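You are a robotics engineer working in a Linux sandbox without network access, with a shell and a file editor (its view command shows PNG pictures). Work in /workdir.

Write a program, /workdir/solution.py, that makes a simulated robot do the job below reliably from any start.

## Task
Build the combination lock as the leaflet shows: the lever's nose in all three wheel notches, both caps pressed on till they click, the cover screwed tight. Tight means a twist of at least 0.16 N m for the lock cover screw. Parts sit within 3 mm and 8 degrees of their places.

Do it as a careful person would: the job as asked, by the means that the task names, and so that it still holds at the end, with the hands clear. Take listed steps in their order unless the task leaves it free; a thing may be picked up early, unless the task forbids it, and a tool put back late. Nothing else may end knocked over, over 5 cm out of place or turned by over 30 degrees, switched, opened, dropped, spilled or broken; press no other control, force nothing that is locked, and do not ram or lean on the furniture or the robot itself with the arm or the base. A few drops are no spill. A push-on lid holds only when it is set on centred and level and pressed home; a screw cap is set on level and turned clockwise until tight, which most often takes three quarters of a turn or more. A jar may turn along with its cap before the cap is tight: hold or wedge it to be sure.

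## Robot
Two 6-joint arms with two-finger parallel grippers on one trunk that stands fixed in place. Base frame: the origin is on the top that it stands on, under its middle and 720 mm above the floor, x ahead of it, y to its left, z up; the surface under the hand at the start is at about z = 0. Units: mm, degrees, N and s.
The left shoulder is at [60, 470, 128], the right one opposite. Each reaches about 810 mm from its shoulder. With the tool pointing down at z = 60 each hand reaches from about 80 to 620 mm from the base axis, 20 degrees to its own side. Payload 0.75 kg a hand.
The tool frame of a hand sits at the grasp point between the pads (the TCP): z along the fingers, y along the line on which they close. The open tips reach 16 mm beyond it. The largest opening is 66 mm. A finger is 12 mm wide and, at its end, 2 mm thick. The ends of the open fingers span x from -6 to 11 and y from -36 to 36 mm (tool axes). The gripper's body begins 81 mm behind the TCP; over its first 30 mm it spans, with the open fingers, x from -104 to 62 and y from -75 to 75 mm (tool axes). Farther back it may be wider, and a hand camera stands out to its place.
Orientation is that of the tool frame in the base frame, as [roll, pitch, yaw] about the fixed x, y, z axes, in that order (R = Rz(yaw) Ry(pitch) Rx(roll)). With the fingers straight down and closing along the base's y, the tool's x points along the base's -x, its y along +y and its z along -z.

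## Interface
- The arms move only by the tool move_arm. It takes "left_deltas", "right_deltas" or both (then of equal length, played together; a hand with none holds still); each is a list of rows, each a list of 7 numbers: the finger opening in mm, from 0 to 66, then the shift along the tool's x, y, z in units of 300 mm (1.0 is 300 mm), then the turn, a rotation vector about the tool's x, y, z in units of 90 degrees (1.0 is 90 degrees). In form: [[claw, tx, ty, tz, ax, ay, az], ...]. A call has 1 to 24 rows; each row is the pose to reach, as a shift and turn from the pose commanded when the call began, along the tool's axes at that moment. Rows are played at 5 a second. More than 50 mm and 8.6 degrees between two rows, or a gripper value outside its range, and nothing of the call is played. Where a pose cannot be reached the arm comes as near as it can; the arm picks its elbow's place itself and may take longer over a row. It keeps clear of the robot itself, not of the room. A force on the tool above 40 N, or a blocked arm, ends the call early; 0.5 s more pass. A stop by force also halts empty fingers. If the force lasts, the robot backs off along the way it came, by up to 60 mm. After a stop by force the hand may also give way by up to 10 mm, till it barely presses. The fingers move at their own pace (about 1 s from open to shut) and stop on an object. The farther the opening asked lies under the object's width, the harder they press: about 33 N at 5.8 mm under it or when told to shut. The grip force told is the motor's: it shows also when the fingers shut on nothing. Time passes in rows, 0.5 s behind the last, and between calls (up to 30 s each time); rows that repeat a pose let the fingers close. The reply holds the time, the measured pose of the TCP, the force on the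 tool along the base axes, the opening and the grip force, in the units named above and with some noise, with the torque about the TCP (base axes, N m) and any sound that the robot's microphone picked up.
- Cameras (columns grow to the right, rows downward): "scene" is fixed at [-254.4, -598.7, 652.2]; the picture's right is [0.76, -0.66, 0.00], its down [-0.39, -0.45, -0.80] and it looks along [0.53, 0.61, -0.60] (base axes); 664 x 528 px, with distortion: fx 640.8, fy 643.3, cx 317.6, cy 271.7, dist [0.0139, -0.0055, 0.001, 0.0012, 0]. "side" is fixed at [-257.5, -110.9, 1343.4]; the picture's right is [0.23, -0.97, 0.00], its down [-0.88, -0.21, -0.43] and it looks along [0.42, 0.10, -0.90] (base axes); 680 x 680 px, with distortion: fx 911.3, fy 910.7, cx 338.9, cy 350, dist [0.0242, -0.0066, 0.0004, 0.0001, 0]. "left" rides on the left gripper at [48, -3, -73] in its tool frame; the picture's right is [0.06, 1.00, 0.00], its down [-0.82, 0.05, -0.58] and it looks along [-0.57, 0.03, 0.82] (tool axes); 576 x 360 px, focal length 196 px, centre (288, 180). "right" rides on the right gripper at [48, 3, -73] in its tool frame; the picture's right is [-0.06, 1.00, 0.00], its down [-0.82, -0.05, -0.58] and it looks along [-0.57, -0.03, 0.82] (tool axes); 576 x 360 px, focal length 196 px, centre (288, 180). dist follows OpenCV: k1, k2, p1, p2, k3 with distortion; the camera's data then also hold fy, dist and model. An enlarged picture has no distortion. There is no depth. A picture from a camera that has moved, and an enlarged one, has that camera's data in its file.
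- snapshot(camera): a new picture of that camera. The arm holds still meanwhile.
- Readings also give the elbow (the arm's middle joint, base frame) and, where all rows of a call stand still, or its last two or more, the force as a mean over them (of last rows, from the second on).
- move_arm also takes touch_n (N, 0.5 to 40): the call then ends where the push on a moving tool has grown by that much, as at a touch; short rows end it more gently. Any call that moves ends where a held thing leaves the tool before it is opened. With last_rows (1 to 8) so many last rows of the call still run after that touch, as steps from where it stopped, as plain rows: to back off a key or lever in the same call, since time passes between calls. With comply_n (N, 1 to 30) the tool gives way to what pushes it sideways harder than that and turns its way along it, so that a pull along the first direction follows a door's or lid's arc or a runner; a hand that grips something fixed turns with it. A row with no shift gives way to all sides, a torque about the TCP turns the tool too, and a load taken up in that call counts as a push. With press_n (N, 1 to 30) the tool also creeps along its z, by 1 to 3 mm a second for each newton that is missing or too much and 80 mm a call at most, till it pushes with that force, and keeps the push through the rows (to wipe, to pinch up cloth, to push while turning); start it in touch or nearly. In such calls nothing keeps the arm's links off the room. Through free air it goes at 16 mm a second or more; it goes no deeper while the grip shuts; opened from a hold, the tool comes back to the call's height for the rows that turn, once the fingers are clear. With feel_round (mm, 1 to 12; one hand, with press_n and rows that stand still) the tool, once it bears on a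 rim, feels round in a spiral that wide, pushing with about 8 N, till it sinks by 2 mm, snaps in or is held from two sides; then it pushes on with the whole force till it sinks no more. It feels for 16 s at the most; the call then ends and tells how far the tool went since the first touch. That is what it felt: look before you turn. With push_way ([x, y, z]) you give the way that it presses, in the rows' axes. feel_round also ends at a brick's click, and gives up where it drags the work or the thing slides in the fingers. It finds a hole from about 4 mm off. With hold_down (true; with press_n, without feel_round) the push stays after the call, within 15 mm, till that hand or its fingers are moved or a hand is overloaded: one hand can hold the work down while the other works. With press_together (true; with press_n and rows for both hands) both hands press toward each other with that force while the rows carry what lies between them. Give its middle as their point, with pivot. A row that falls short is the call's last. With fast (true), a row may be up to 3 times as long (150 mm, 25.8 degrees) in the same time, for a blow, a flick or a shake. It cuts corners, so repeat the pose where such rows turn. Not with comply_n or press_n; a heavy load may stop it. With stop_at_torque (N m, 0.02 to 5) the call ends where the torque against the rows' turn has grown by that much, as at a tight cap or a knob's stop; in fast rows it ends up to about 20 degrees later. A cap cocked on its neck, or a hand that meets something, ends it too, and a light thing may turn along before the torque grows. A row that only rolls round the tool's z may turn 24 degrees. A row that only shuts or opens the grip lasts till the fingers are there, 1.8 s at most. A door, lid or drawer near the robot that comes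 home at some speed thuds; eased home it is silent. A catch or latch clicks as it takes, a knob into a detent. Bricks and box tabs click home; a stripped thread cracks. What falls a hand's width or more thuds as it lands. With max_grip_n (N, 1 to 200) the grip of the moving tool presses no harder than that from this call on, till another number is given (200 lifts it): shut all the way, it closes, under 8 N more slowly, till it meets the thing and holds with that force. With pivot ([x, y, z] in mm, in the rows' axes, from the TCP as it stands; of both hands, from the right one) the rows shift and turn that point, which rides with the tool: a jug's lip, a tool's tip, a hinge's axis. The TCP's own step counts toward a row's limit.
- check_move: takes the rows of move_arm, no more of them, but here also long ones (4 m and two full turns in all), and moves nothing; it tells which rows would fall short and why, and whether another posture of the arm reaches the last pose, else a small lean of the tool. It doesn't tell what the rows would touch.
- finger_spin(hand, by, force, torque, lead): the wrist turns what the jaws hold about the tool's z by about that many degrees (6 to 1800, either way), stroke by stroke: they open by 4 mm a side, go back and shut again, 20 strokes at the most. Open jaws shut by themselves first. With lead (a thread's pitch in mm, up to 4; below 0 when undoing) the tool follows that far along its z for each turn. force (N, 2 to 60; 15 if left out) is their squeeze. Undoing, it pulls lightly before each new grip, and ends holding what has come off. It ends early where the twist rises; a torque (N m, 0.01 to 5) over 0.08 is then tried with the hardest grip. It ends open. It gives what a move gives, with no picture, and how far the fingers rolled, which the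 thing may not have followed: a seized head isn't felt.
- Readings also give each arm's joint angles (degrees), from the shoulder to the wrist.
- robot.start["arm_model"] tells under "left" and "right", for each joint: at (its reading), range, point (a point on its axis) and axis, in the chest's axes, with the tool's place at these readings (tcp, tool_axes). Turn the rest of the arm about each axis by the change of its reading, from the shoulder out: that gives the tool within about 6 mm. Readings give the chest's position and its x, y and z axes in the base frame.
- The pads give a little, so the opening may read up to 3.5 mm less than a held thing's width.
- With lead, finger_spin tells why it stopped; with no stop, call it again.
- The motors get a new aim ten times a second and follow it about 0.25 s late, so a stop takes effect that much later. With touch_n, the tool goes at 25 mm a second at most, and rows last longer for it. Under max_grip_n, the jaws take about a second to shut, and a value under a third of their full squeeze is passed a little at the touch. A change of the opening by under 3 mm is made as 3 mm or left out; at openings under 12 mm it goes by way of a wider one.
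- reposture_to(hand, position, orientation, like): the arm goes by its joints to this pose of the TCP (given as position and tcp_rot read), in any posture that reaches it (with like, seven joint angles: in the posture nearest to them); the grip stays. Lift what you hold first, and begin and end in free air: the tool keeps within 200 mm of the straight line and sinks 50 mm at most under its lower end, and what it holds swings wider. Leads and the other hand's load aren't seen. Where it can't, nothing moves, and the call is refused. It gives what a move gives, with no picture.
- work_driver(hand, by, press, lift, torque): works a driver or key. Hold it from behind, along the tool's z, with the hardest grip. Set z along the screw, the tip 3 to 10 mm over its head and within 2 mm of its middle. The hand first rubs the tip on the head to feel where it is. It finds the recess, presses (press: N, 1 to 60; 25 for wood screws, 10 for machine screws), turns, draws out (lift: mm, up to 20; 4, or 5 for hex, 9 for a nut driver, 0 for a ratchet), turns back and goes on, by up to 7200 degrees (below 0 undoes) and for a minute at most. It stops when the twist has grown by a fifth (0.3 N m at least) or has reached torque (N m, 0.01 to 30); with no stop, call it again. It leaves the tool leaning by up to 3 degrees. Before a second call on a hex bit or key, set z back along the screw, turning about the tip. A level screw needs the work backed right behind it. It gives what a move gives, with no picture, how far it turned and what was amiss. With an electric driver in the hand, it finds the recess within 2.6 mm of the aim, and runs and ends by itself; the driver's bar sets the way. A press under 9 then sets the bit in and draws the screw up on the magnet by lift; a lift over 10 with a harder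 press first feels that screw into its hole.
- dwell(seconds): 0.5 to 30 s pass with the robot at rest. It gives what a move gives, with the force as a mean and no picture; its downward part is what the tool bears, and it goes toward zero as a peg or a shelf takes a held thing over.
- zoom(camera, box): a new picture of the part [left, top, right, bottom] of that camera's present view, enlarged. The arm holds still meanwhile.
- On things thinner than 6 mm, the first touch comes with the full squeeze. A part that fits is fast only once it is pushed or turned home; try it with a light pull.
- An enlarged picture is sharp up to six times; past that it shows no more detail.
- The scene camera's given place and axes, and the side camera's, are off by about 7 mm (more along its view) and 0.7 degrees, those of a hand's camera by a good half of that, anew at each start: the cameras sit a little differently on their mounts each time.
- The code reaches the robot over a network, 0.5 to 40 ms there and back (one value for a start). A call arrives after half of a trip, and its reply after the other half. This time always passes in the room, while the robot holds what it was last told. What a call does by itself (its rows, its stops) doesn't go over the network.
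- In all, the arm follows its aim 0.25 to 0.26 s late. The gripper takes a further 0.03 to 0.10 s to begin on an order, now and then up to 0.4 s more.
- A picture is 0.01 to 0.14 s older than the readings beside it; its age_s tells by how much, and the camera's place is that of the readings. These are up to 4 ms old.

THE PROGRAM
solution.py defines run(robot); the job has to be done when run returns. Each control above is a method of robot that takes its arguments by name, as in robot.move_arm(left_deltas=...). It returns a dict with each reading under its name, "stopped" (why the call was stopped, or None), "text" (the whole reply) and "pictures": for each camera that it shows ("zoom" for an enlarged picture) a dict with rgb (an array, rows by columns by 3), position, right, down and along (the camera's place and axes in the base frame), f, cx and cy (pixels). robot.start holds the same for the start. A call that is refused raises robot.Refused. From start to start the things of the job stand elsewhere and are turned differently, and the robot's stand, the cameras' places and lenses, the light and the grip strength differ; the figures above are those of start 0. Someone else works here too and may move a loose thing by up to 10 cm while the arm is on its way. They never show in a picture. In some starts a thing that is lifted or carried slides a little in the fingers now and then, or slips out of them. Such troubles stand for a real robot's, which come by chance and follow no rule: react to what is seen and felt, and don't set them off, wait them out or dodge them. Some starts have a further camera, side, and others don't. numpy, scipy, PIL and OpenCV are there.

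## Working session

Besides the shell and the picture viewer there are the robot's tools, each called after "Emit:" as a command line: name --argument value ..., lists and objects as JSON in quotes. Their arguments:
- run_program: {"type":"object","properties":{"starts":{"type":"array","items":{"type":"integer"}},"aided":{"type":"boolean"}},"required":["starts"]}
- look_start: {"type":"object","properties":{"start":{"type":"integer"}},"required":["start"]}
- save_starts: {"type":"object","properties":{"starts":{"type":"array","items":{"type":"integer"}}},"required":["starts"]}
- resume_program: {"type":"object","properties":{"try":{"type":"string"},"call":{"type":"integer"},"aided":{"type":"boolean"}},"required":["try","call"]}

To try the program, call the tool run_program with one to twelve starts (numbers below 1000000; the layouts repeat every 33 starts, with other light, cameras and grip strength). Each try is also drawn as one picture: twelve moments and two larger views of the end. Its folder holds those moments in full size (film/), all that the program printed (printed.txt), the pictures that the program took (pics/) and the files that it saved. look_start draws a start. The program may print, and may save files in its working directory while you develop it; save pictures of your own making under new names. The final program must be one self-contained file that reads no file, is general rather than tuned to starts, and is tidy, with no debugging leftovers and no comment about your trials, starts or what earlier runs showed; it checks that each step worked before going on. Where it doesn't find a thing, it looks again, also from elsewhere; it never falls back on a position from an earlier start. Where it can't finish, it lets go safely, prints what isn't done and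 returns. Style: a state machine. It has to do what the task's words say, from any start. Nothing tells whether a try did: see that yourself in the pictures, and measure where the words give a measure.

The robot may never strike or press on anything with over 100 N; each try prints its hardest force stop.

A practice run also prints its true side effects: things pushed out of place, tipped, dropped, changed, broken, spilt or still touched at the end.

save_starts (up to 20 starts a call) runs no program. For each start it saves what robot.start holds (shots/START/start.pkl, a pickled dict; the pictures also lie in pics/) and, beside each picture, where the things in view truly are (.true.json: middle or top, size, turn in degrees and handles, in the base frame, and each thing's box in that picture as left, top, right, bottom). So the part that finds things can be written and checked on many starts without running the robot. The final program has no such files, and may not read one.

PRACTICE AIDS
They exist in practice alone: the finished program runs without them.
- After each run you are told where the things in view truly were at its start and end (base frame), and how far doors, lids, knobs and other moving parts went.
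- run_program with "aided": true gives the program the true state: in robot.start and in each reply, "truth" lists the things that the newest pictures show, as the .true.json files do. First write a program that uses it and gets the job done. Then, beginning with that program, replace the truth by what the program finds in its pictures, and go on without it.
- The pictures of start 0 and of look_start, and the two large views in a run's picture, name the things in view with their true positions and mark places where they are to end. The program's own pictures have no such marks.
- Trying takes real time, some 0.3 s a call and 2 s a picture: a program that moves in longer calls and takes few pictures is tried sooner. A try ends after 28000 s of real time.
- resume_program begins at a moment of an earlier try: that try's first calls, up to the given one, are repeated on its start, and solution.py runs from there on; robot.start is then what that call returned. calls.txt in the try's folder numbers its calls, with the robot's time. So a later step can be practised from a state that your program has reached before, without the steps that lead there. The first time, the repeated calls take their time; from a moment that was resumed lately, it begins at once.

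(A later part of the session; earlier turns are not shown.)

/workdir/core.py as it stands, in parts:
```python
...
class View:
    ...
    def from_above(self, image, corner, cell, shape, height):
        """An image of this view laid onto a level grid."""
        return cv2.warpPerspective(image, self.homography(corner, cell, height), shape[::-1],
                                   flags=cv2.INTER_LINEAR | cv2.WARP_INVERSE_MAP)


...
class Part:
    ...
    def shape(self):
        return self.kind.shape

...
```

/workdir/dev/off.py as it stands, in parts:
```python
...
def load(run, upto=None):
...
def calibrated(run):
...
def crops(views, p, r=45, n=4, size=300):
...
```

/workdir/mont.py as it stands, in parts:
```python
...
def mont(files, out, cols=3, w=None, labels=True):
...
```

```bash
cd /workdir && cat dev/off.py dev/e5.py dev/fake.py dev/prep.py dev/known.py dev/mk.py; ls; ls runs; ls runs/008_start0 | head; du -sh runs; df -h . | tail -1
```

```text
"""offline access to logged runs"""
import pickle, glob, os, time, sys
from core import *
np.set_printoptions(precision=2, suppress=True, linewidth=200)
class _R: pass
def load(run, upto=None):
    if not run.startswith('/'): run = '/workdir/runs/' + run
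    L = pickle.load(open(run + '/log.pkl', 'rb'))
    R = _R(); R.start = L[0][2]; link = Link(R); arms = [Arm(link, 'left'), Arm(link, 'right')]
    fs = sorted((f for f in glob.glob(run + '/pics/*.png') if '/000_' not in f), key=lambda f: int(os.path.basename(f).split('_')[0]))
    files = dict(zip([i for i, l in enumerate(L) if l[0] in ('snapshot', 'zoom')], fs))
    views = []; truth = {}
    for i, (n, kw, r) in enumerate(L[:upto]):
        if 'left_position' in r: link.reading = r
        for t in r.get('truth') or []:
            key = t['name']
            if key in ('wheel spacer', 'lock cover screw'):
                k = 0
                while f'{key}{k}' in truth and norm(np.subtract(truth[f'{key}{k}']['centre'], t['centre'])) > 5: k += 1
                key = f'{key}{k}'
            truth.setdefault(key, t)
        if n in ('snapshot', 'zoom') and kw['camera'] in ('left', 'right'):
            p = dict(list(r['pictures'].values())[0]); p['rgb'] = cv2.imread(files[i])[..., ::-1].copy()
            v = View(arms[kw['camera'] == 'right'], p); v.i = i; v.kind = n; views.append(v)
    return L, arms, views, truth
def calibrated(run):
    L, arms, views, truth = load(run); f = f'/workdir/runs/{run}/cal.pkl'
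    if not os.path.exists(f):
        Z_ = [v for v in views[:72] if v.kind == 'zoom']; e = calibrate(arms, Z_)
        pickle.dump(([(a.offset, a.mount) for a in arms], {v.i: v.correction for v in Z_}, e), open(f, 'wb'))
    A, C, e = pickle.load(open(f, 'rb'))
    for a, (o, m) in zip(arms, A): a.offset, a.mount = o, m
    for v in views: v.correction = C.get(v.i, C.get(v.i + 1, np.eye(4))); v.update()
    return L, arms, views, truth
from mont import mont
def overlay(view, items, k=1, col=(0,255,0), crop=None):
    im = cv2.resize(np.clip(view.rgb[..., ::-1]*min(2.,110/np.median(view.rgb)),0,255).astype('uint8'), None, fx=k, fy=k, interpolation=cv2.INTER_CUBIC); allp = []
    for shape, pose in items:
        P, px, n, sc = seen_edges(shape, pose, view, [it for it in items if it[0] is not shape]); allp.append(px)
        for p, d in zip((px + .5) * k - .5, n):
            t = np.array([-d[1], d[0]]) * 1.5
            cv2.line(im, tuple(((p - t) * 16).astype(int)), tuple(((p + t) * 16).astype(int)), col, 1, cv2.LINE_AA, 4)
    if crop and len(np.vstack(allp)):
        allp = np.vstack(allp) * k; c = (allp.min(0) + allp.max(0)) / 2; r = np.ptp(allp, axis=0).max() / 2 * 1.25 + 8
        M = np.array([[1, 0, r - c[0]], [0, 1, r - c[1]]]) * crop / (2 * r); im = cv2.warpAffine(im, M, (crop, crop), flags=cv2.INTER_LINEAR)
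    return im
def measure(make, par, pose, views, spread, reach=2, fixed=(), others=(), slack=.3, rounds=14, end=.2):
    """fit pose and dimensions"""
    par = dict(par); keys = [k for k in par if k not in fixed]; p0 = np.array([par[k] for k in keys], float) + np.arange(1, len(keys) + 1) ** 2 * 1.3e-4 + .003
    frame = shift(*pose[:3, 3]); st = np.zeros(6 + 2 * len(views) + len(keys)); K = len(keys)
    stiff = 1 / np.r_[spread, np.full(2 * len(views), slack), np.full(K, 2.)] ** 2
    def build(s): return make(**{**par, **dict(zip(keys, p0 + s[len(s) - K:]))}), frame @ small_pose(s[:6]) @ inv(frame) @ pose
    for blur in list(np.geomspace(reach, end, rounds)) + [end] * 3:
        sh, T = build(st); N = np.diag(stiff); g = -stiff * st; alt = []
        for j in list(range(6)) + list(range(len(st) - K, len(st))):
            s = st.copy(); s[j] += 1e-4; alt.append((j, *build(s)))
        sc_all = []
        for i, v in enumerate(views):
            P, px, n, sc = seen_edges(sh, T, v, others)
            if len(P) < 6: continue
            full = apply(T, sh.outline(apply(inv(T), v.eye))[0]); idx = np.array([np.argmin(norm(full - p, axis=1)) for p in P])
            w = np.hypot(blur * sc, .8); off, s_ = find_edges(v, px + sc[:, None] * st[6 + 2 * i:8 + 2 * i], n, w)
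            J = np.zeros((len(P), len(st))); J[:, 6 + 2 * i:8 + 2 * i] = n
            for j, s2, T2 in alt:
                f2 = apply(T2, s2.outline(apply(inv(T2), v.eye))[0])
                if len(f2) == len(full): J[:, j] = ((v.project(f2[idx])[0] - px) * n).sum(1) / sc / 1e-4
            W = s_ * (sc / w) ** 2; N += J.T @ (W[:, None] * J); g += J.T @ (W * off / sc); sc_all.append(s_)
        st += np.linalg.solve(N, g)
    sd = np.sqrt(np.diag(inv(N)))
    print(' '.join(f'{k}={a:.2f}({b:.2f})' for k, a, b in zip(keys, p0 + st[len(st) - K:], sd[len(st) - K:])), 'score %.2f' % np.concatenate(sc_all).mean())
    sh, T = build(st); print('  pose', pose_step(T), 'drift', np.std(st[6:6 + 2 * len(views)]))
    return sh, T
def use_cal(arms, views, run):
    A, C, e = pickle.load(open(f'/workdir/runs/{run}/cal.pkl', 'rb'))
    for a, (o, m) in zip(arms, A): a.offset, a.mount = o, m
    for v in views: v.update()
def tri(obs):
    A = np.zeros((3, 3)); b = np.zeros(3)
    for v, px in obs:
        d = unit(v.on_plane(px, 0) - v.eye); M = np.eye(3) - np.outer(d, d); A += M; b += M @ v.eye
    return np.linalg.solve(A, b)
SH = {'brass lock wheel': WHEEL, 'steel lock wheel': WHEEL, 'copper lock wheel': WHEEL, 'wheel spacer': SPACER, 'drive disc': DISC, 'lock bolt': BOLT, 'lock lever': LEVER,
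      'relock spring': SPRING, 'relock plunger': PLUNGER, 'lock cover': COVER, 'post cap': POST_CAP, 'lever cap': LEVER_CAP, 'lock cover screw': SCREW}
STARTS = (0, 1, 3, 7, 8, 9, 11, 13, 16, 19, 20, 22)
def crops(views, p, r=45, n=4, size=300):
    p = np.array(p, float); c = []
    for v in views:
        px, d = v.project(p)
        if d > 50 and v.inside(px, 25) and not finger_shape(round(v.width, 1)).hides(apply(inv(v.tool), p[None]), apply(inv(v.tool), v.eye), 3)[0]: c.append((v.focal / d, v, px))
    c.sort(key=lambda x: -x[0]); out = []
    for sc, v, px in c[:n]:
        k = size / (2 * r * sc); M = np.array([[k, 0, size / 2 - k * px[0]], [0, k, size / 2 - k * px[1]]])
        out.append(cv2.warpAffine(np.clip(v.rgb[..., ::-1] * min(2., 110 / np.median(v.rgb)), 0, 255).astype('uint8'), M, (size, size), flags=cv2.INTER_CUBIC))
    return out + [np.zeros((size, size, 3), 'uint8')] * (n - len(out))
def state_views(run, state):
    """arms from a saved state, views of the run keyed by log index"""
    run = '/workdir/runs/' + run; d = pickle.load(open(f'{run}/state_{state}.pkl', 'rb')); L = pickle.load(open(run + '/log.pkl', 'rb'))
    R = _R(); R.start = pickle.load(open('/workdir/shots/0/start.pkl', 'rb')); link = Link(R); arms = [Arm(link, 'left'), Arm(link, 'right')]
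    for a, v in zip(arms, d['arms']): vars(a).update(v)
    fs = sorted((f for f in glob.glob(run + '/pics/*.png') if '/000_' not in f), key=lambda f: int(os.path.basename(f).split('_')[0]))
    idx = [i for i, l in enumerate(L) if l[0] in ('snapshot', 'zoom')]; files = dict(zip(idx, fs[len(fs) - len(idx):])); views = {}
    for i, (n, kw, r) in enumerate(L):
        if 'left_position' in r: link.reading = r
        if n in ('snapshot', 'zoom') and kw['camera'] in ('left', 'right'):
            p = dict(list(r['pictures'].values())[0]); p['rgb'] = cv2.imread(files[i])[..., ::-1].copy(); views[i] = View(arms[kw['camera'] == 'right'], p)
    return d, arms, views
BODY = np.array(list(product((-104, -50, 0, 70), (-75, 0, 75), (-81, -111, -200))) + [(0, 0, 16), (0, 45, 0), (0, -45, 0), (65, 0, -61)], float)
def feasible(arm, T):
    q = arm.inverse(T); ok = np.all((q > JOINT_LOW) & (q < JOINT_HIGH), -1) & (q[:, 2] > 20)
    P = apply(T, BODY)
    ok &= (P[..., 2].min(1) > 135) & (P[..., 0].max(1) < 570) & (P[..., 1].max(1) < 490) & (norm(T[:, :2, 3], axis=1) > 175) & (norm(P[..., :2], axis=-1).min(1) > 60) & (P[..., 0].min(1) > 20)
    if arm.side == 'left': ok &= arm.frames(np.nan_to_num(q))[0][:, 1, 3] < 490
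    return ok, q
def survey(link, arm):
    ys = (60, 200, 340) if arm.side == 'left' else (-60, -190, -320)
    k = 0
    for lap in (0, 1):
        spots = [(x, y) for i, y in enumerate(ys) for x in (110, 260, 410)[::1 - 2 * (i % 2)]]
        for x, y in spots[::1 - 2 * lap]:
            yaw, way, slant = grid(np.arange(0, 360, 15), np.arange(0, 360, 30), (8, 18, 28))
            T = shift(x, y, 0) @ rot(Z, way) @ rot(Y, slant) @ rot(Z, yaw - way) @ DOWN @ shift(z=-320) @ rot(Y, 10) @ inv(shift(*arm.mount[:3, 3]))
            ok, q = feasible(arm, T)
            want = 130 * np.sin(k * 0.9 + lap)
            cost = abs(q[:, 5] - want) / 30 + abs(wrap(way - 137.5 * k)) / 60 + abs(slant - (24 if k % 3 else 10)) / 10
            k += 1
            if not ok.any(): note('none', x, y); continue
            i = np.argmin(np.where(ok, cost, 1e9))
            arm.follow([q[i]], hold=1)
            note(arm.side, x, y, q[i], way[i], slant[i], arm.joints - q[i])
            link.call('snapshot', camera=arm.side); link.call('zoom', camera=arm.side, box=[144, 0, 432, 180])
def goto(arm, T, **k): return arm.follow([arm.inverse(T)], **k)
def settle_test(link, a):
    rng = np.random.default_rng(int(link.reading['left_position'][0] * 10))
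    out = []
    for trial in range(8):
        T = shift(rng.uniform(240, 300), rng.uniform(40, 160), 135) @ rot(Z, rng.uniform(-150, 30)) @ DOWN
        goto(a, shift(z=40) @ T)
        qt = a.inverse(T); qup = a.inverse(shift(z=14) @ T); d = np.sign(qt - qup); d[[0, 3, 5]] = 1
        qup[[0, 3, 5]] -= (0.6, 1.0, 1.0)
        for it in range(5):
            a.follow([qup], speed=20)
            a.follow([qt], speed=5 if trial % 2 else 20, hold=1)
            e = a.joints - qt; ep = (a.pose - T)[:3, 3]
            a.sag = a.sag - e * (1 if it == 0 else 0.5)
            out.append(('ilc', trial, it, e, ep))
            if it >= 3 or trial >= 4:
                pass
        if trial >= 4:
            for it in range(3):
                J = np.array([(a.forward(a.joints + np.eye(6)[j] * 0.01) - a.pose)[:2, 3] * 100 for j in (3, 4)]).T
                dq = np.linalg.solve(J, (T - a.pose)[:2, 3]); c = a.command.copy(); c[3:5] += dq
                b = c.copy(); b[3:5] -= d[3:5] * 1.2
                a.send([b, b, c, c]); a.aim[3:5] += dq
                out.append(('wrist', trial, it, a.joints - qt, (a.pose - T)[:3, 3]))
        for it in range(3):
            dq = a.inverse(shift(z=-4) @ a.pose) - a.joints
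            a.follow([a.aim + dq], speed=2)
            out.append(('push', trial, it, a.joints - qt, (a.pose - T)[:3, 3]))
    pickle.dump(out, open('settle.pkl', 'wb'))
def run(robot):
    link = Link(Logged(robot)); L, R = Arm(link, 'left'), Arm(link, 'right')
    try:
        L.regain_step(); R.regain_step()
        goto(R, shift(300, -380, 230) @ rot(Z, 20) @ DOWN)
        survey(link, L)
        goto(L, shift(330, 330, 230) @ rot(Z, -30) @ DOWN)
        survey(link, R)
        goto(R, shift(300, -380, 230) @ rot(Z, 20) @ DOWN)
        settle_test(link, L)
    finally:
        save_log()
"""kinematic stand-in for the robot, to catch slips in the code"""
import pickle, numpy as np
from scipy.spatial.transform import Rotation as Rot
class Fake:
    class Refused(Exception): pass
    def __init__(s, n=0):
        s.start = pickle.load(open(f'/workdir/shots/{n}/start.pkl', 'rb')); s.r = {k: v for k, v in s.start.items() if k != 'pictures'}; s.t = 0
        s.P = {h: (np.array(s.r[h + '_position']), Rot.from_euler('xyz', s.r[h + '_tcp_rot'], degrees=True)) for h in ('left', 'right')}
    def rep(s):
        r = dict(s.r, stopped=None, t=s.t, text='')
        for h, (p, R) in s.P.items(): r[h + '_position'] = p; r[h + '_tcp_rot'] = R.as_euler('xyz', degrees=True)
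        return r
    def move_arm(s, **k):
        for h in s.P:
            if h + '_deltas' in k:
                rows = np.array(k[h + '_deltas']); assert len(rows) <= 24
                d = np.diff(np.vstack([np.zeros(7), rows]), axis=0)
                assert np.linalg.norm(d[:, 1:4], axis=1).max() * 300 < 50, d; assert np.linalg.norm(d[:, 4:], axis=1).max() * 90 < 8.6, np.linalg.norm(d[:, 4:], axis=1) * 90
                p, R = s.P[h]; s.P[h] = (p + R.apply(rows[-1, 1:4] * 300), R * Rot.from_rotvec(rows[-1, 4:] * 90, degrees=True)); s.t += .2 * len(rows) + .55
        return s.rep()
    def reposture_to(s, hand, position, orientation, like=None):
        s.P[hand] = (np.array(position), Rot.from_euler('xyz', orientation, degrees=True)); return s.rep()
    def snapshot(s, camera): return {'pictures': {camera: s.start['pictures'][camera]}}
    def zoom(s, camera, box): return {'pictures': {'zoom': s.start['pictures'][camera]}}
"""offline: calibration + truth-seeded part poses for the aided harness -> dev/known.pkl"""
from dev.off import *
NAMES = {'brass wheel': 'brass lock wheel', 'steel wheel': 'steel lock wheel', 'copper wheel': 'copper lock wheel', 'spacer 1': 'wheel spacer0', 'spacer 2': 'wheel spacer1', 'spacer 3': 'wheel spacer2',
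  'drive disc': 'drive disc', 'post cap': 'post cap', 'bolt': 'lock bolt', 'lever': 'lock lever', 'lever cap': 'lever cap', 'spring': 'relock spring', 'plunger': 'relock plunger', 'cover': 'lock cover', 'screw 1': 'lock cover screw0', 'screw 2': 'lock cover screw1'}
if __name__ == '__main__':
    L, arms, views, truth = calibrated('008_start0'); vs = [v for v in views[:72] if v.kind == 'zoom']
    base = fit(BASE, shift(277.2, 72.1, 0) @ rot(Z, -90), vs, [4, 4, 1, .1, .1, 2], 3.); print(pose_step(base.pose), base.score)
    poses = {}; ims = []
    for p in leaflet():
        t = truth[NAMES[p.name]]; best = None
        rest = p.kind.rests[0]; z0 = max(t['foot_top_z'][0], 0)
        for yaw in (range(0, 360, 30) if p.kind is screw else (t['yaw'], t['yaw'] + 180) if p.kind is lever else (t['yaw'],)):
            T = shift(t['centre'][0] - 1.3, t['centre'][1] + .5, z0) @ rot(Z, yaw) @ rest
            f = fit(p.shape, T, vs, [3, 3, .7, .01, .01, 15 if p.kind is screw else .01 if p.kind.round else 3], 2.5)
            if best is None or f.score > best.score: best = f
        poses[p.name] = best.pose; print(p.name, pose_step(best.pose), round(best.score, 2), t['yaw'], heading(best.pose[:3, 0]))
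        v = max(vs, key=lambda v: len(seen_edges(p.shape, best.pose, v)[0]) / norm(v.eye - best.pose[:3, 3])); ims.append(overlay(v, [(p.shape, best.pose)], k=3, crop=220))
    mont(ims, 'pics/m1.png', 8)
    pickle.dump({0: dict(cal=[(a.offset, a.mount) for a in arms], base=base.pose, poses=poses)}, open('dev/known.pkl', 'wb'))
KNOWN = b'\x80\x04\x95\xe1\r\x00\x00\x00\x00\x00\x00}\x94K\x00}\x94(\x8c\x03cal\x94]\x94(\x8c\x16numpy._core.multiarray\x94\x8c\x0c_reconstruct\x94\x93\x94\x8c\x05numpy\x94\x8c\x07ndarray\x94\x93\x94K\x00\x85\x94C\x01b\x94\x87\x94R\x94(K\x01K\x06\x85\x94h\x07\x8c\x05dtype\x94\x93\x94\x8c\x02f8\x94\x89\x88\x87\x94R\x94(K\x03\x8c\x01<\x94NNNJ\xff\xff\xff\xffJ\xff\xff\xff\xffK\x00t\x94b\x89C0}\xc1\xab\xa1\x8e\x01\xe5\xbfBd-|\xd3d\x84\xbf\x9d\xf7\xd6\xf9K\x13\xb3\xbf\xb8Gp\x0ct%\xf9?\x97\xe4\x86D\xd8\xb5\xe4?\xaeeT$\xd7*\xe4\xbf\x94t\x94bh\x06h\tK\x00\x85\x94h\x0b\x87\x94R\x94(K\x01K\x04K\x04\x86\x94h\x13\x89C\x80\xef\x17\xd9\xc4"K\xac?\xc3LD\xc7W\x19\xea\xbf\xf3\xe0\xb9=nn\xe2\xbf\xa5\x10b\xf7\xc1-F@7\xba\\tz\xf3\xef?O\x15\xcc\x99\xb5f\xa7?c\xa1k\xf2c\xd2\x9f?P\xd9q\x83\xd7\xb7\x1f\xc0\xe8\xa1\xa0\xcb\xac\x0eP?\xa7\xa5\x8bPIu\xe2\xbfv\xc7.,\xd2#\xea?\x0b\x93>\xf7\xb2TR\xc0\x00\x00\x00\x00\x00\x00\x00\x00\x00\x00\x00\x00\x00\x00\x00\x00\x00\x00\x00\x00\x00\x00\x00\x00\x00\x00\x00\x00\x00\x00\xf0?\x94t\x94b\x86\x94h\x06h\tK\x00\x85\x94h\x0b\x87\x94R\x94(K\x01K\x06\x85\x94h\x13\x89C0n\xc5~\xa7\xc4\xcd\xd4\xbf\t\xec\xe2Z\xc7\x00\xcd?\xc7\'\xf7\x80\x95\x7f\xd3?\xbf\x0e\xce\x9b\x10v\xf2?\\\x035\xb0e\xc7\xe5\xbf\x84\x8c\xe8\x85\xab\x05\xf7\xbf\x94t\x94bh\x06h\tK\x00\x85\x94h\x0b\x87\x94R\x94(K\x01K\x04K\x04\x86\x94h\x13\x89C\x80\xa7\xed\xfa\xb3\x92\xe1\xa5\xbfZ\x83E\x08\x9e5\xea\xbf~TB\x91\xeeN\xe2\xbfH\x9eY\x19\xbd`I@$\xd5\xce\x1dY\xf8\xef?IzN\x84\xe3\x0f\xa0\xbfg\x9fZX.n\x9e\xbf\xa3\xf9j\xba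;\xdb\xdd?\xe3\x15\x19\x11\x96-z?\xbf?\x84:\xf5T\xe2\xbf\x96Z\xf6DU:\xea?`odT\xaf\x00R\xc0\x00\x00\x00\x00\x00\x00\x00\x00\x00\x00\x00\x00\x00\x00\x00\x00\x00\x00\x00\x00\x00\x00\x00\x00\x00\x00\x00\x00\x00\x00\xf0?\x94t\x94b\x86\x94e\x8c\x04base\x94h\x06h\tK\x00\x85\x94h\x0b\x87\x94R\x94(K\x01K\x04K\x04\x86\x94h\x10\x8c\x02f8\x94\x89\x88\x87\x94R\x94(K\x03h\x14NNNJ\xff\xff\xff\xffJ\xff\xff\xff\xffK\x00t\x94b\x89C\x80B\xf3\xec\x81\xe7\xe6A?\xce\xaf\xa7"\xff\xff\xef?\x1e\xe36\xf2\x81\xc4G\xbf\x96\x19\xea\xfd9Rq@tl\xf0\xad\xff\xff\xef\xbf\n\x8e\xf7\xa2k\xe7A?\xd9\xc9\xc97\x83/\x16?\xaak\xcbtX)R@\n\x1b^-\x1bJ\x16?\xd4\x15\xa6j\x1e\xc4G?1?\xdap\xff\xff\xef?\xe4\x7f\x9aW\x95\xe7\xc8\xbf\x00\x00\x00\x00\x00\x00\x00\x00\x00\x00\x00\x00\x00\x00\x00\x00\x00\x00\x00\x00\x00\x00\x00\x00\x00\x00\x00\x00\x00\x00\xf0?\x94t\x94b\x8c\x05poses\x94}\x94(\x8c\x0bbrass wheel\x94h\x06h\tK\x00\x85\x94h\x0b\x87\x94R\x94(K\x01K\x04K\x04\x86\x94h3\x89C\x80=n\xec\xab\xbf\r\xe1?]\x1d\xa3\xf7\xbe\x13\xeb?\xa4Q\x01\xd8\x85\xea\xa8\xber\xdb\xeb\xdatry@5\xdb\xa1\xf7\xbe\x13\xeb\xbf\xba\x02\xeb\xab\xbf\r\xe1?1\x93m\x01\\\xd1\xd5\xbe\x81\xd6\xa7\x16\xf2Sv@\xbdX\xe5\xaf2\xcd\xd0\xbe!\xe8\xb0q\x81\x86\xcc>H\x1a\xfe\xff\xff\xff\xef?\xe2\xe0\x7f\xac\xe2(2@\x00\x00\x00\x00\x00\x00\x00\x00\x00\x00\x00\x00\x00\x00\x00\x00\x00\x00\x00\x00\x00\x00\x00\x00\x00\x00\x00\x00\x00\x00\xf0?\x94t\x94b\x8c\x08spacer 1\x94h\x06h\tK\x00\x85\x94h\x0b\x87\x94R\x94(K\x01K\x04K\x04\x86\x94h3\x89C\x80&\xc8\xefH\xc7\xcb\xaa\xbf\x1e\xe6\x12\xed\xc5\xf4\xef?Z\xcf\x9c.y\xb0D\xbe\xdb=\xe4\x04\xf6z~@2\xe5\x12\xed\xc5\xf4\xef\xbf!\xc6\xefH\xc7\xcb\xaa\xbfU\x84\x93$\x11\xd3\x8e>\xcc~\x9e\x15\xa5\xecv@\xbc\x88\x15\x83\xed\xb6\x8e>\x83y\x14\xe9\x7f<W>\x13\xff\xff\xff\xff\xff\xef?\xc6\xac_i\x10%2@\x00\x00\x00\x00\x00\x00\x00\x00\x00\x00\x00\x00\x00\x00\x00\x00\x00\x00\x00\x00\x00\x00\x00\x00\x00\x00\x00\x00\x00\x00\xf0?\x94t\x94b\x8c\x0bsteel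 wheel\x94h\x06h\tK\x00\x85\x94h\x0b\x87\x94R\x94(K\x01K\x04K\x04\x86\x94h3\x89C\x80\xd1\x9e\xab)=d\xec\xbf\x1a\x89\x00/1\x86\xdd?\x1ald\x1c\'\xda\xc3>~\xddA\xb7\x05\xe2s@\xfa.\x02/1\x86\xdd\xbf\xfa\x97\xa9)=d\xec\xbf?U\x96o\xdd{\xd5\xbe\xac3\xa65\xd8\xf2p@\x02\xff\xc7\xe63\xaa\x91\xbe\xe2,\xe6\xc3\xea\xa3\xd7\xbe\xeb\xcf\xfd\xff\xff\xff\xef?\xc1ump3S2@\x00\x00\x00\x00\x00\x00\x00\x00\x00\x00\x00\x00\x00\x00\x00\x00\x00\x00\x00\x00\x00\x00\x00\x00\x00\x00\x00\x00\x00\x00\xf0?\x94t\x94b\x8c\x08spacer 2\x94h\x06h\tK\x00\x85\x94h\x0b\x87\x94R\x94(K\x01K\x04K\x04\x86\x94h3\x89C\x80\x89\xaa\xefH\xc7\xcb\xaa\xbf\x03\xe3\x12\xed\xc5\xf4\xef?\xdf\\\xfa\x04]\xa2\x9c\xbe\x99*l\xa38P~@\x10\xe5\x12\xed\xc5\xf4\xef\xbf\x95\xe4\xefH\xc7\xcb\xaa\xbf\x8c&\xd5"an\x8f\xbe\x84J\xb4xhKs@\xd5\xa7\xb6QQ1\x91\xbe\x05\xff\xb3\x86\xc2\xc5\x9b>\xd7\xfb\xff\xff\xff\xff\xef?\xd7\xd1a\xf69\xc11@\x00\x00\x00\x00\x00\x00\x00\x00\x00\x00\x00\x00\x00\x00\x00\x00\x00\x00\x00\x00\x00\x00\x00\x00\x00\x00\x00\x00\x00\x00\xf0?\x94t\x94b\x8c\x0ccopper wheel\x94h\x06h\tK\x00\x85\x94h\x0b\x87\x94R\x94(K\x01K\x04K\x04\x86\x94h3\x89C\x80\xef<\xb2\xe1\x11\x85\xed?\x87\xac\xc5{j\xb4\xd8?n\x04K>\xdb\x9e\x9f>j\xebz\xe7\xa0%t@T\xab\xc3{j\xb4\xd8\xbf\x81\xb4\xb0\xe1\x11\x85\xed?1\xd2\xc6\x99.\x90\xd5\xbe\xdf\x85\xc5\xca\x97\x92v@7\xbe\xdaM$K\xc4\xbef.\xf6/\n!\xd3>\x1f+\xfe\xff\xff\xff\xef?.\xd3\x929^\xd01@\x00\x00\x00\x00\x00\x00\x00\x00\x00\x00\x00\x00\x00\x00\x00\x00\x00\x00\x00\x00\x00\x00\x00\x00\x00\x00\x00\x00\x00\x00\xf0?\x94t\x94b\x8c\x08spacer 3\x94h\x06h\tK\x00\x85\x94h\x0b\x87\x94R\x94(K\x01K\x04K\x04\x86\x94h3\x89C\x80LW\xf0H\xc7\xcb\xaa\xbf\xfe\xe0\x12\xed\xc5\xf4\xef?\x1f\xc2\x92\x13\x90@\xa1>\x03\xf00\xab\x89"~@c\xd6\x12\xed\xc5\xf4\xef\xbfh8\xefH\xc7\xcb\xaa\xbf)\x81\xcfrk\x17\xb0\xbejwKzbXo@\x8ef\xa6Bg<\xaf\xbe\x1f\x0cz\x95\xb2\xe9\xa2\xbe+\xeb\xff\xff\xff\xff\xef?\xef\xa5#\xc5\xf3\xc31@\x00\x00\x00\x00\x00\x00\x00\x00\x00\x00\x00\x00\x00\x00\x00\x00\x00\x00\x00\x00\x00\x00\x00\x00\x00\x00\x00\x00\x00\x00\xf0?\x94t\x94b\x8c\ndrive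 disc\x94h\x06h\tK\x00\x85\x94h\x0b\x87\x94R\x94(K\x01K\x04K\x04\x86\x94h3\x89C\x80\xca\x0f\xf4H\xc7\xcb\xaa\xbf\xf2R\x12\xed\xc5\xf4\xef?<\x0f\xef\xa0\xef\xf2\xc7\xbe\xa7\xf2c\x99\x0b0y@|\xcd\x12\xed\xc5\xf4\xef\xbfD\xa4\xecH\xc7\xcb\xaa\xbf{\xc5j\xd0s\xdf\xb4>;\x04\xd4r\r\xbbp@\x1e\xdc8\x80dV\xb2>)\xf6\xfct\\v\xc8>cU\xff\xff\xff\xff\xef?\x01\xa5\xf4*\xd8Z2@\x00\x00\x00\x00\x00\x00\x00\x00\x00\x00\x00\x00\x00\x00\x00\x00\x00\x00\x00\x00\x00\x00\x00\x00\x00\x00\x00\x00\x00\x00\xf0?\x94t\x94b\x8c\x08post cap\x94h\x06h\tK\x00\x85\x94h\x0b\x87\x94R\x94(K\x01K\x04K\x04\x86\x94h3\x89C\x80\xd1;\xa5\xe6\xd4\x04\xe7?\xd8u\xe00\xa4:\xe6\xbf\'E.\x1d\xf5\t\xaa\xbe.\xfd\xb4M\x08\x0fd@\x04d\xe00\xa4:\xe6?pJ\xa5\xe6\xd4\x04\xe7?\xe2k\r\xfb\x89=\xac\xbe\x1d\xb2\xfb\xea\xea\xffK@\xadT<\xfb\x92,\xb3>z\xc4f\xaet\xcfq>\xf3\xe8\xff\xff\xff\xff\xef?*\xe6\xe4\xe8\xbf$\xe7?\x00\x00\x00\x00\x00\x00\x00\x00\x00\x00\x00\x00\x00\x00\x00\x00\x00\x00\x00\x00\x00\x00\x00\x00\x00\x00\x00\x00\x00\x00\xf0?\x94t\x94b\x8c\x04bolt\x94h\x06h\tK\x00\x85\x94h\x0b\x87\x94R\x94(K\x01K\x04K\x04\x86\x94h3\x89C\x802\x1e,\x7f\xe4_\xd9?\x19\x14\x81q\x9e`\xed?w\xce\xf9F\x1e.\xed>b\xd0\xbd%@\xeab@ \x18zq\x9e`\xed\xbf\xf6\xeaY\x7f\xe4_\xd9?\x84\xc8:\xa1i\x17\xea\xben\xe4\xbe\x9f\x0b#t\xc0\xc9\xde\x16\xcf\xdd\xc2\xf1\xbe\xbc\xf5O\x1b\xa9q\xe0\xbe\x05\x0f\xe8\xff\xff\xff\xef?d\x9c\x87:\xa8\xd8\xc9?\x00\x00\x00\x00\x00\x00\x00\x00\x00\x00\x00\x00\x00\x00\x00\x00\x00\x00\x00\x00\x00\x00\x00\x00\x00\x00\x00\x00\x00\x00\xf0?\x94t\x94b\x8c\x05lever\x94h\x06h\tK\x00\x85\x94h\x0b\x87\x94R\x94(K\x01K\x04K\x04\x86\x94h3\x89C\x80q\x88\x9fox\xe8\xdf\xbf\xdb\xf1\x1aoB\xbd\xeb\xbf\xcefF\x13z<\xf0>ZrMF\xf9Db@\xef\x8d)oB\xbd\xeb?\xb9\xcb\xaeox\xe8\xdf\xbf\xa5\xfa\x1d\xae\x04\x15\x95>\xb1\t\xbd\x02\xd0\xd1Z@ \xc4\xa6\xe8\xac<\xdf>S\xa2\xdb\xdd1z\xec>j\x84\xef\xff\xff\xff\xef?6\xc7:\xc8\xe1U\xca?\x00\x00\x00\x00\x00\x00\x00\x00\x00\x00\x00\x00\x00\x00\x00\x00\x00\x00\x00\x00\x00\x00\x00\x00\x00\x00\x00\x00\x00\x00\xf0?\x94t\x94b\x8c\tlever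 cap\x94h\x06h\tK\x00\x85\x94h\x0b\x87\x94R\x94(K\x01K\x04K\x04\x86\x94h3\x89C\x80\xb5\x1a\x06!\xf9\x07\xda\xbf\xeay\xff\xae\xc3;\xed?\xea+\x06\xbd\x9d<\xa2>\x0f\xc7\xdc\x8cr\xd0d@\x99\x7f\xff\xae\xc3;\xed\xbf\x95\x16\x06!\xf9\x07\xda\xbf\x8b\x1b\x91\x9d\xc8r\x8d\xbet\xc0\xa5\x15\x0c\x01k\xc0A\xd9\xbd?\x8a$V>&5-g\x91\xa7\xa3\xbe\xf4\xf9\xff\xff\xff\xff\xef?\xcd\x1b{\x8e\xd3\x00\xd0?\x00\x00\x00\x00\x00\x00\x00\x00\x00\x00\x00\x00\x00\x00\x00\x00\x00\x00\x00\x00\x00\x00\x00\x00\x00\x00\x00\x00\x00\x00\xf0?\x94t\x94b\x8c\x06spring\x94h\x06h\tK\x00\x85\x94h\x0b\x87\x94R\x94(K\x01K\x04K\x04\x86\x94h3\x89C\x80j\x1b\xf5\x97\xc0\xfe\xef?&\x99\x81+\x0b\xdf\x91?\xf3\x10\xcb\xb7/o\xc8>/N\x1d\x94\xf7\x89w@|\xbd\x94+\x0b\xdf\x91\xbf\xb6\x87\xf5\x97\xc0\xfe\xef?\xf0\xfb\x9a\xf8t\xc1\xb8>\xb65\x85+\xf4\x1ft\xc0*\x8a8\x88\xee6\xc8\xbeZ\x85\xf2\xea\xd3\x9a\xb9\xbepD\xff\xff\xff\xff\xef?\x81\xc3W\x88\xc4\xd9\xf7\xbf\x00\x00\x00\x00\x00\x00\x00\x00\x00\x00\x00\x00\x00\x00\x00\x00\x00\x00\x00\x00\x00\x00\x00\x00\x00\x00\x00\x00\x00\x00\xf0?\x94t\x94b\x8c\x07plunger\x94h\x06h\tK\x00\x85\x94h\x0b\x87\x94R\x94(K\x01K\x04K\x04\x86\x94h3\x89C\x80\x10\x01\x81\x8c\x8b\x83\xef\xbf\x04\xbf\n~\x1a:\xc6\xbf\xf3\xba|\xf0\xe4z\xb7\xbe\xca6\xdd\xfd\xc9\x8ax@<\xfd\x0b~\x1a:\xc6?t\xe2\x80\x8c\x8b\x83\xef\xbf\xa9\xc2\xafg8\x81\xbc\xbe\x12\x07\xe9\x99BJI\xc0_\xc5i!m,\xb2\xbe\x7f\n|\xeb\x11\x13\xc0\xbe\xc3\xaa\xff\xff\xff\xff\xef?\xb7\xc4\xe2\x07|\xc9\xf6\xbf\x00\x00\x00\x00\x00\x00\x00\x00\x00\x00\x00\x00\x00\x00\x00\x00\x00\x00\x00\x00\x00\x00\x00\x00\x00\x00\x00\x00\x00\x00\xf0?\x94t\x94b\x8c\x05cover\x94h\x06h\tK\x00\x85\x94h\x0b\x87\x94R\x94(K\x01K\x04K\x04\x86\x94h3\x89C\x80\xfc\x9b\x94&\xf2\x97\xc8?\x973L\x17^g\xef\xbf\x03\x99P%\x16\x93\x02?;\x1f\x8ei\xf73{@\x9f\xf1R\x17^g\xef?_\xc7_#\xf2\x97\xc8?\x81\xca\x11\x15\xc8\xd2\x05\xbf\x05\x89\xe1\x16\xef\x80I@t$%\xa5\x0f\xd9\x01?\xd8|\x1b\xf6\xeak\x06?\x81\xae2\xff\xff\xff\xef?<\xd7\x84\x96R\xf0\xf0\xbf\x00\x00\x00\x00\x00\x00\x00\x00\x00\x00\x00\x00\x00\x00\x00\x00\x00\x00\x00\x00\x00\x00\x00\x00\x00\x00\x00\x00\x00\x00\xf0?\x94t\x94b\x8c\x07screw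 1\x94h\x06h\tK\x00\x85\x94h\x0b\x87\x94R\x94(K\x01K\x04K\x04\x86\x94h3\x89C\x80A\x96}n\x86\xf9\xcb\xbf8Oi6\xbeq\xdb?Dm\xe8R\xbf\x0c\xec\xbf|\xa8[\xe2Uug@\x10\xb9\xeaN\xd6\x8e\xba\xbf]hS\xb6\x94\xe8\xec\xbf\xfe\xdet\x98\n\xa1\xda\xbf\x93`\xb2\xa0\xe9"V\xc0l\xc2K(\xa8\x0c\xef\xbf\xb7\xa2\xd3[\xcb\xea\xa3>o/\xe8uc\xf7\xce?+$\xb9\xb8F\x13\x15@\x00\x00\x00\x00\x00\x00\x00\x00\x00\x00\x00\x00\x00\x00\x00\x00\x00\x00\x00\x00\x00\x00\x00\x00\x00\x00\x00\x00\x00\x00\xf0?\x94t\x94b\x8c\x07screw 2\x94h\x06h\tK\x00\x85\x94h\x0b\x87\x94R\x94(K\x01K\x04K\x04\x86\x94h3\x89C\x80\x88\xb7\xb0\x98\x1a\xa5\xce\xbf\xf2>\xbe@\xbeb\xc2\xbf\xbck\x0bt<\xba\xee\xbf\xa4\xe0\xd2j\xadgW@A\xc6A,\xaa\xca\xa1?\xaa>\xc8\x08\r\xab\xef\xbf\xec\xf5B\xab\xee\xd6\xc1?\'%\x8c\x075%k\xc0\x99\xc6Fp\xa9\x0c\xef\xbf\xb9\x85\xb7 \xf2\x0bD\xbe\\\xdb\x1c\xe8N\xf7\xce?4\xa3\xc8YtT\x13@\x00\x00\x00\x00\x00\x00\x00\x00\x00\x00\x00\x00\x00\x00\x00\x00\x00\x00\x00\x00\x00\x00\x00\x00\x00\x00\x00\x00\x00\x00\xf0?\x94t\x94buus.'
import pickle
open('/workdir/dev/known.py', 'w').write('KNOWN = ' + repr(open('/workdir/dev/known.pkl', 'rb').read()) + '\n')
build.py
core.py
ctl.py
dev
exp
kfit.py
mont.py
ortho.py
pics
runs
sfm.py
shots
solution.py
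src
start0
001_start0
004_start0
005_start0
005_start2
005_start4
006_start0
006_start2
007_start0
007_start2
008_start0
008_start1
008_start11
008_start13
008_start16
008_start19
008_start20
008_start22
008_start3
008_start7
008_start8
008_start9
009_start0
010_start0
011_start0
012_start0
013_start0
014_start0
015_start0
016_start0
017_start0
018_start0
019_start0
020_start0
021_start0
022_start0
cal.pkl
cal_old.pkl
calls.txt
film
film.png
log.pkl
notes.txt
pics
printed.txt
settle.pkl
748M	runs
/dev/vda        252G  2.4G   79G   3% /
```

View /workdir/start0/pics/000_scene.png

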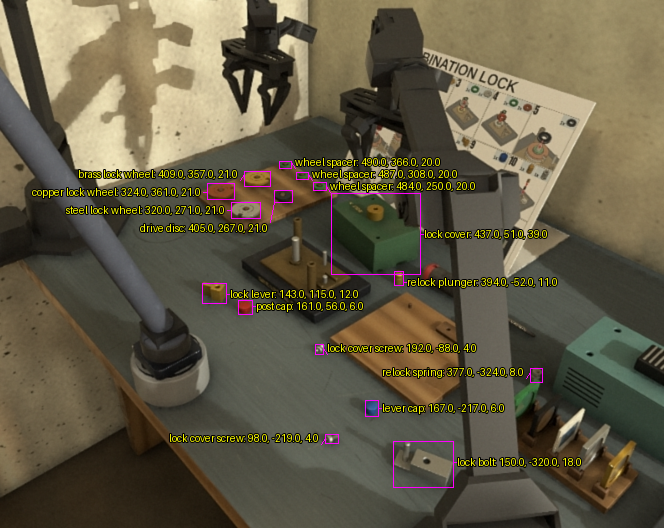

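```bash
cd /workdir && cat mont.py; cat > /tmp/t3.py <<'E'
from dev.off import *
ims=[]
for s in STARTS:
    L, arms, views, truth = calibrated(f'008_start{s}')
    vs=[v for v in views[:72] if v.kind=='zoom']
    corner=np.array([-20.,-520]); cell=1.5; shape=(400,760)
    st=[]
    for v in vs:
        im=v.from_above(v.rgb.astype(np.float32)+1,corner,cell,shape,5); m=v.from_above(np.ones(v.rgb.shape[:2],np.float32),corner,cell,shape,5)
        im=im/np.median(v.rgb)*110; im[m<.99]=np.nan; st.append(im)
    import warnings; warnings.simplefilter('ignore')
    M=np.nan_to_num(np.nanmedian(st,0))[::-1,::-1,::-1]
    ims.append(np.clip(M,0,255).astype('uint8').copy()); cv2.putText(ims[-1],str(s),(5,30),0,1,(0,255,255),2)
    print(s,[ (k,t['centre'],t['yaw']) for k,t in truth.items() if 'driver' in k])
cv2.imwrite('pics/m1.png',np.vstack([np.hstack(ims[i:i+2]) for i in range(0,6,2)]))
cv2.imwrite('pics/m2.png',np.vstack([np.hstack(ims[i:i+2]) for i in range(6,12,2)]))
E
python3 /tmp/t3.py
```

```text
import sys, cv2, numpy as np
def mont(files, out, cols=3, w=None, labels=True):
    ims=[cv2.imread(f) if isinstance(f,str) else f for f in files]
    if w: ims=[cv2.resize(i,(w,int(i.shape[0]*w/i.shape[1])),interpolation=cv2.INTER_AREA if w<i.shape[1] else cv2.INTER_CUBIC) for i in ims]
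    H=max(i.shape[0] for i in ims); W=max(i.shape[1] for i in ims)
    rows=(len(ims)+cols-1)//cols
    M=np.zeros((rows*H,cols*W,3),np.uint8)
    for k,i in enumerate(ims):
        y,x=(k//cols)*H,(k%cols)*W
        M[y:y+i.shape[0],x:x+i.shape[1]]=i
        if labels and isinstance(files[k],str): cv2.putText(M,files[k][-32:],(x+3,y+14),0,0.45,(0,255,255),1)
    cv2.imwrite(out,M)
if __name__=='__main__':
    mont(sys.argv[4:],sys.argv[1],int(sys.argv[2]),int(sys.argv[3]) or None)
0 []
1 []
3 []
7 []
8 []
9 []
11 []
13 []
16 []
19 []
20 []
22 []
```

View /workdir/pics/m1.png

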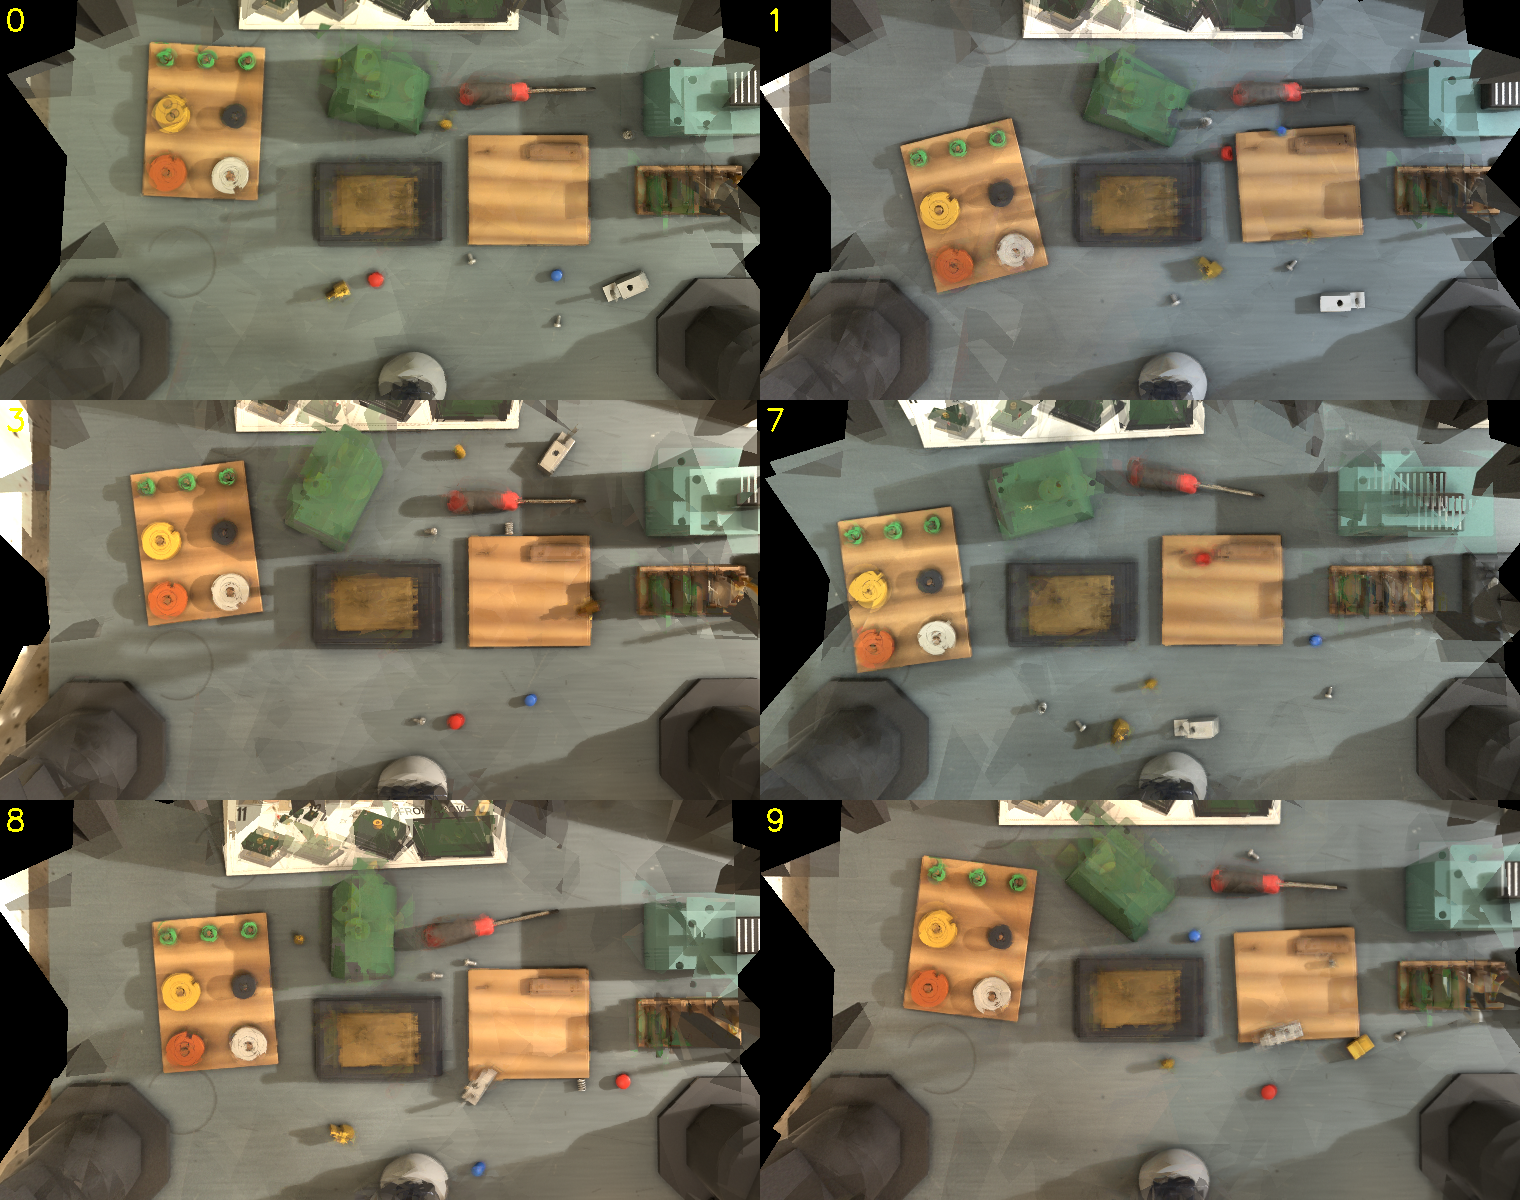

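View /workdir/pics/m2.png

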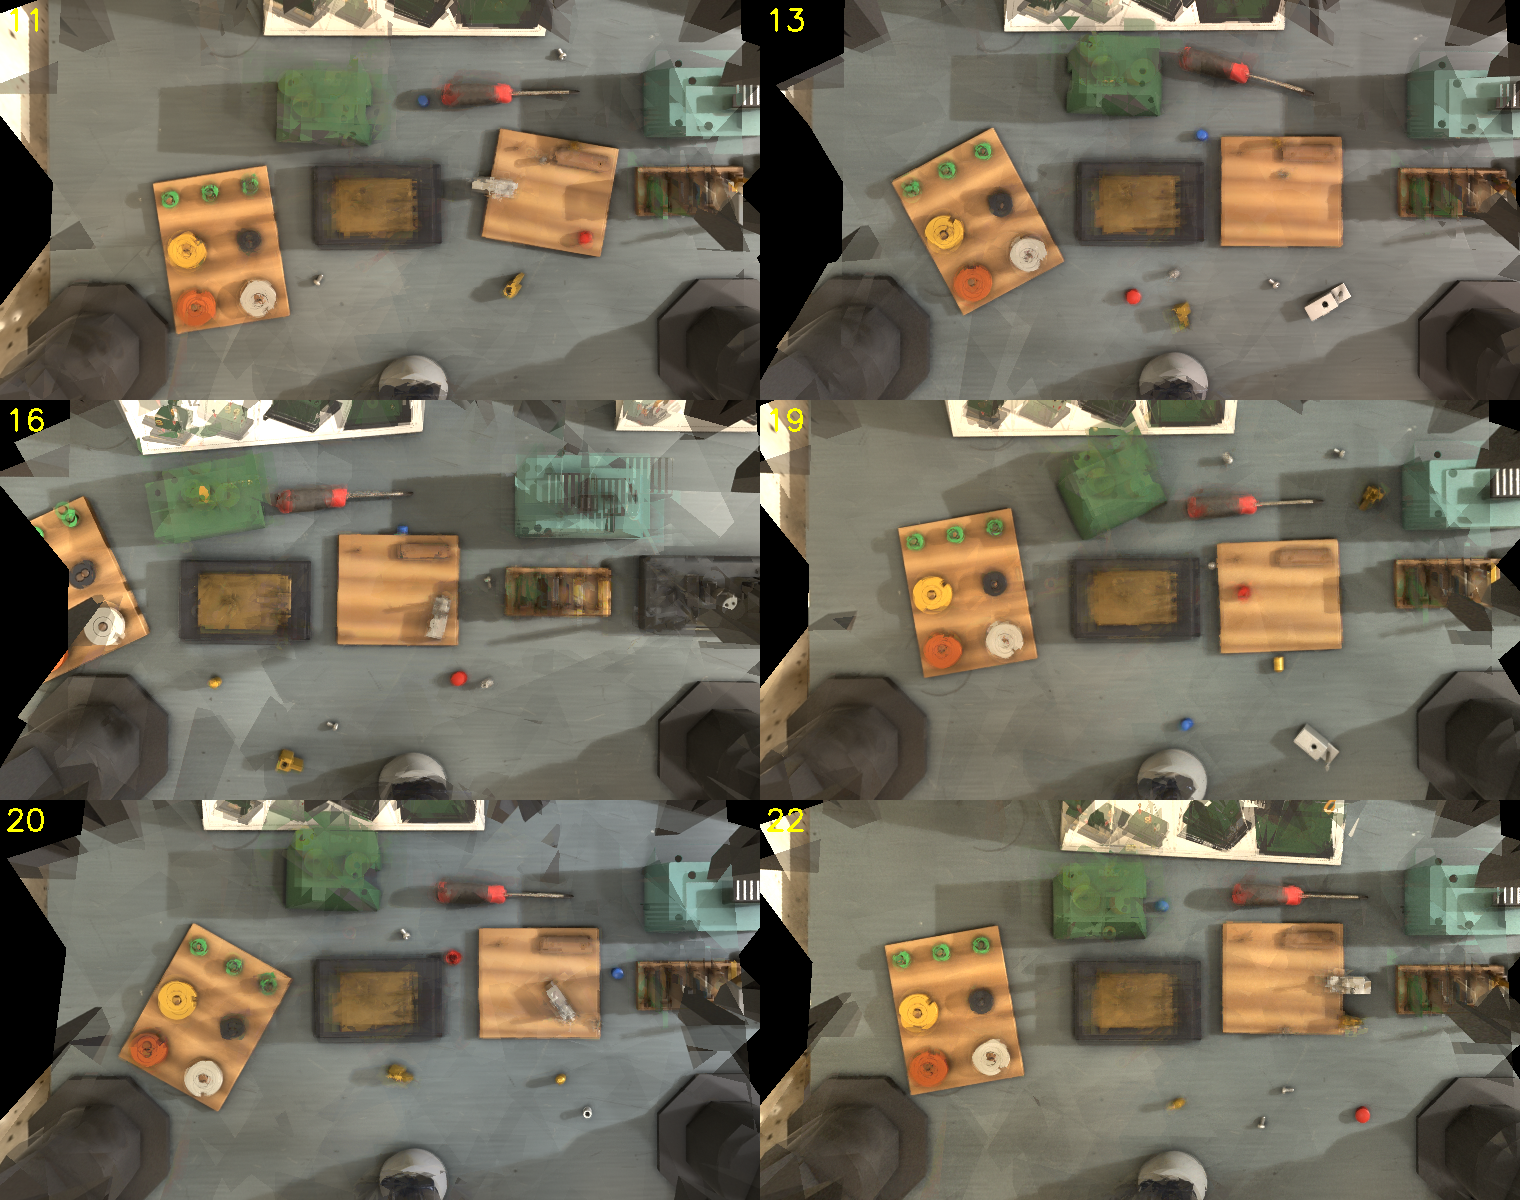

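```bash
cd /workdir && cat > /tmp/t3.py <<'E'
from dev.off import *
L, arms, views, truth = calibrated('008_start0')
vs=[v for v in views[:72] if v.kind=='zoom']
ims=crops(vs,(440,-170,12),r=115,n=6,size=520)
mont(ims,'pics/m1.png',3)
L=pickle.load(open('runs/022_start0/log.pkl','rb'))
for l in L:
    for t in l[2].get('truth') or []:
        if 'driver' in t['name']: print(t); break
    else: continue
    break
E
python3 /tmp/t3.py; grep -l driver runs/*/*.txt | head
```

```text
(no output)
```

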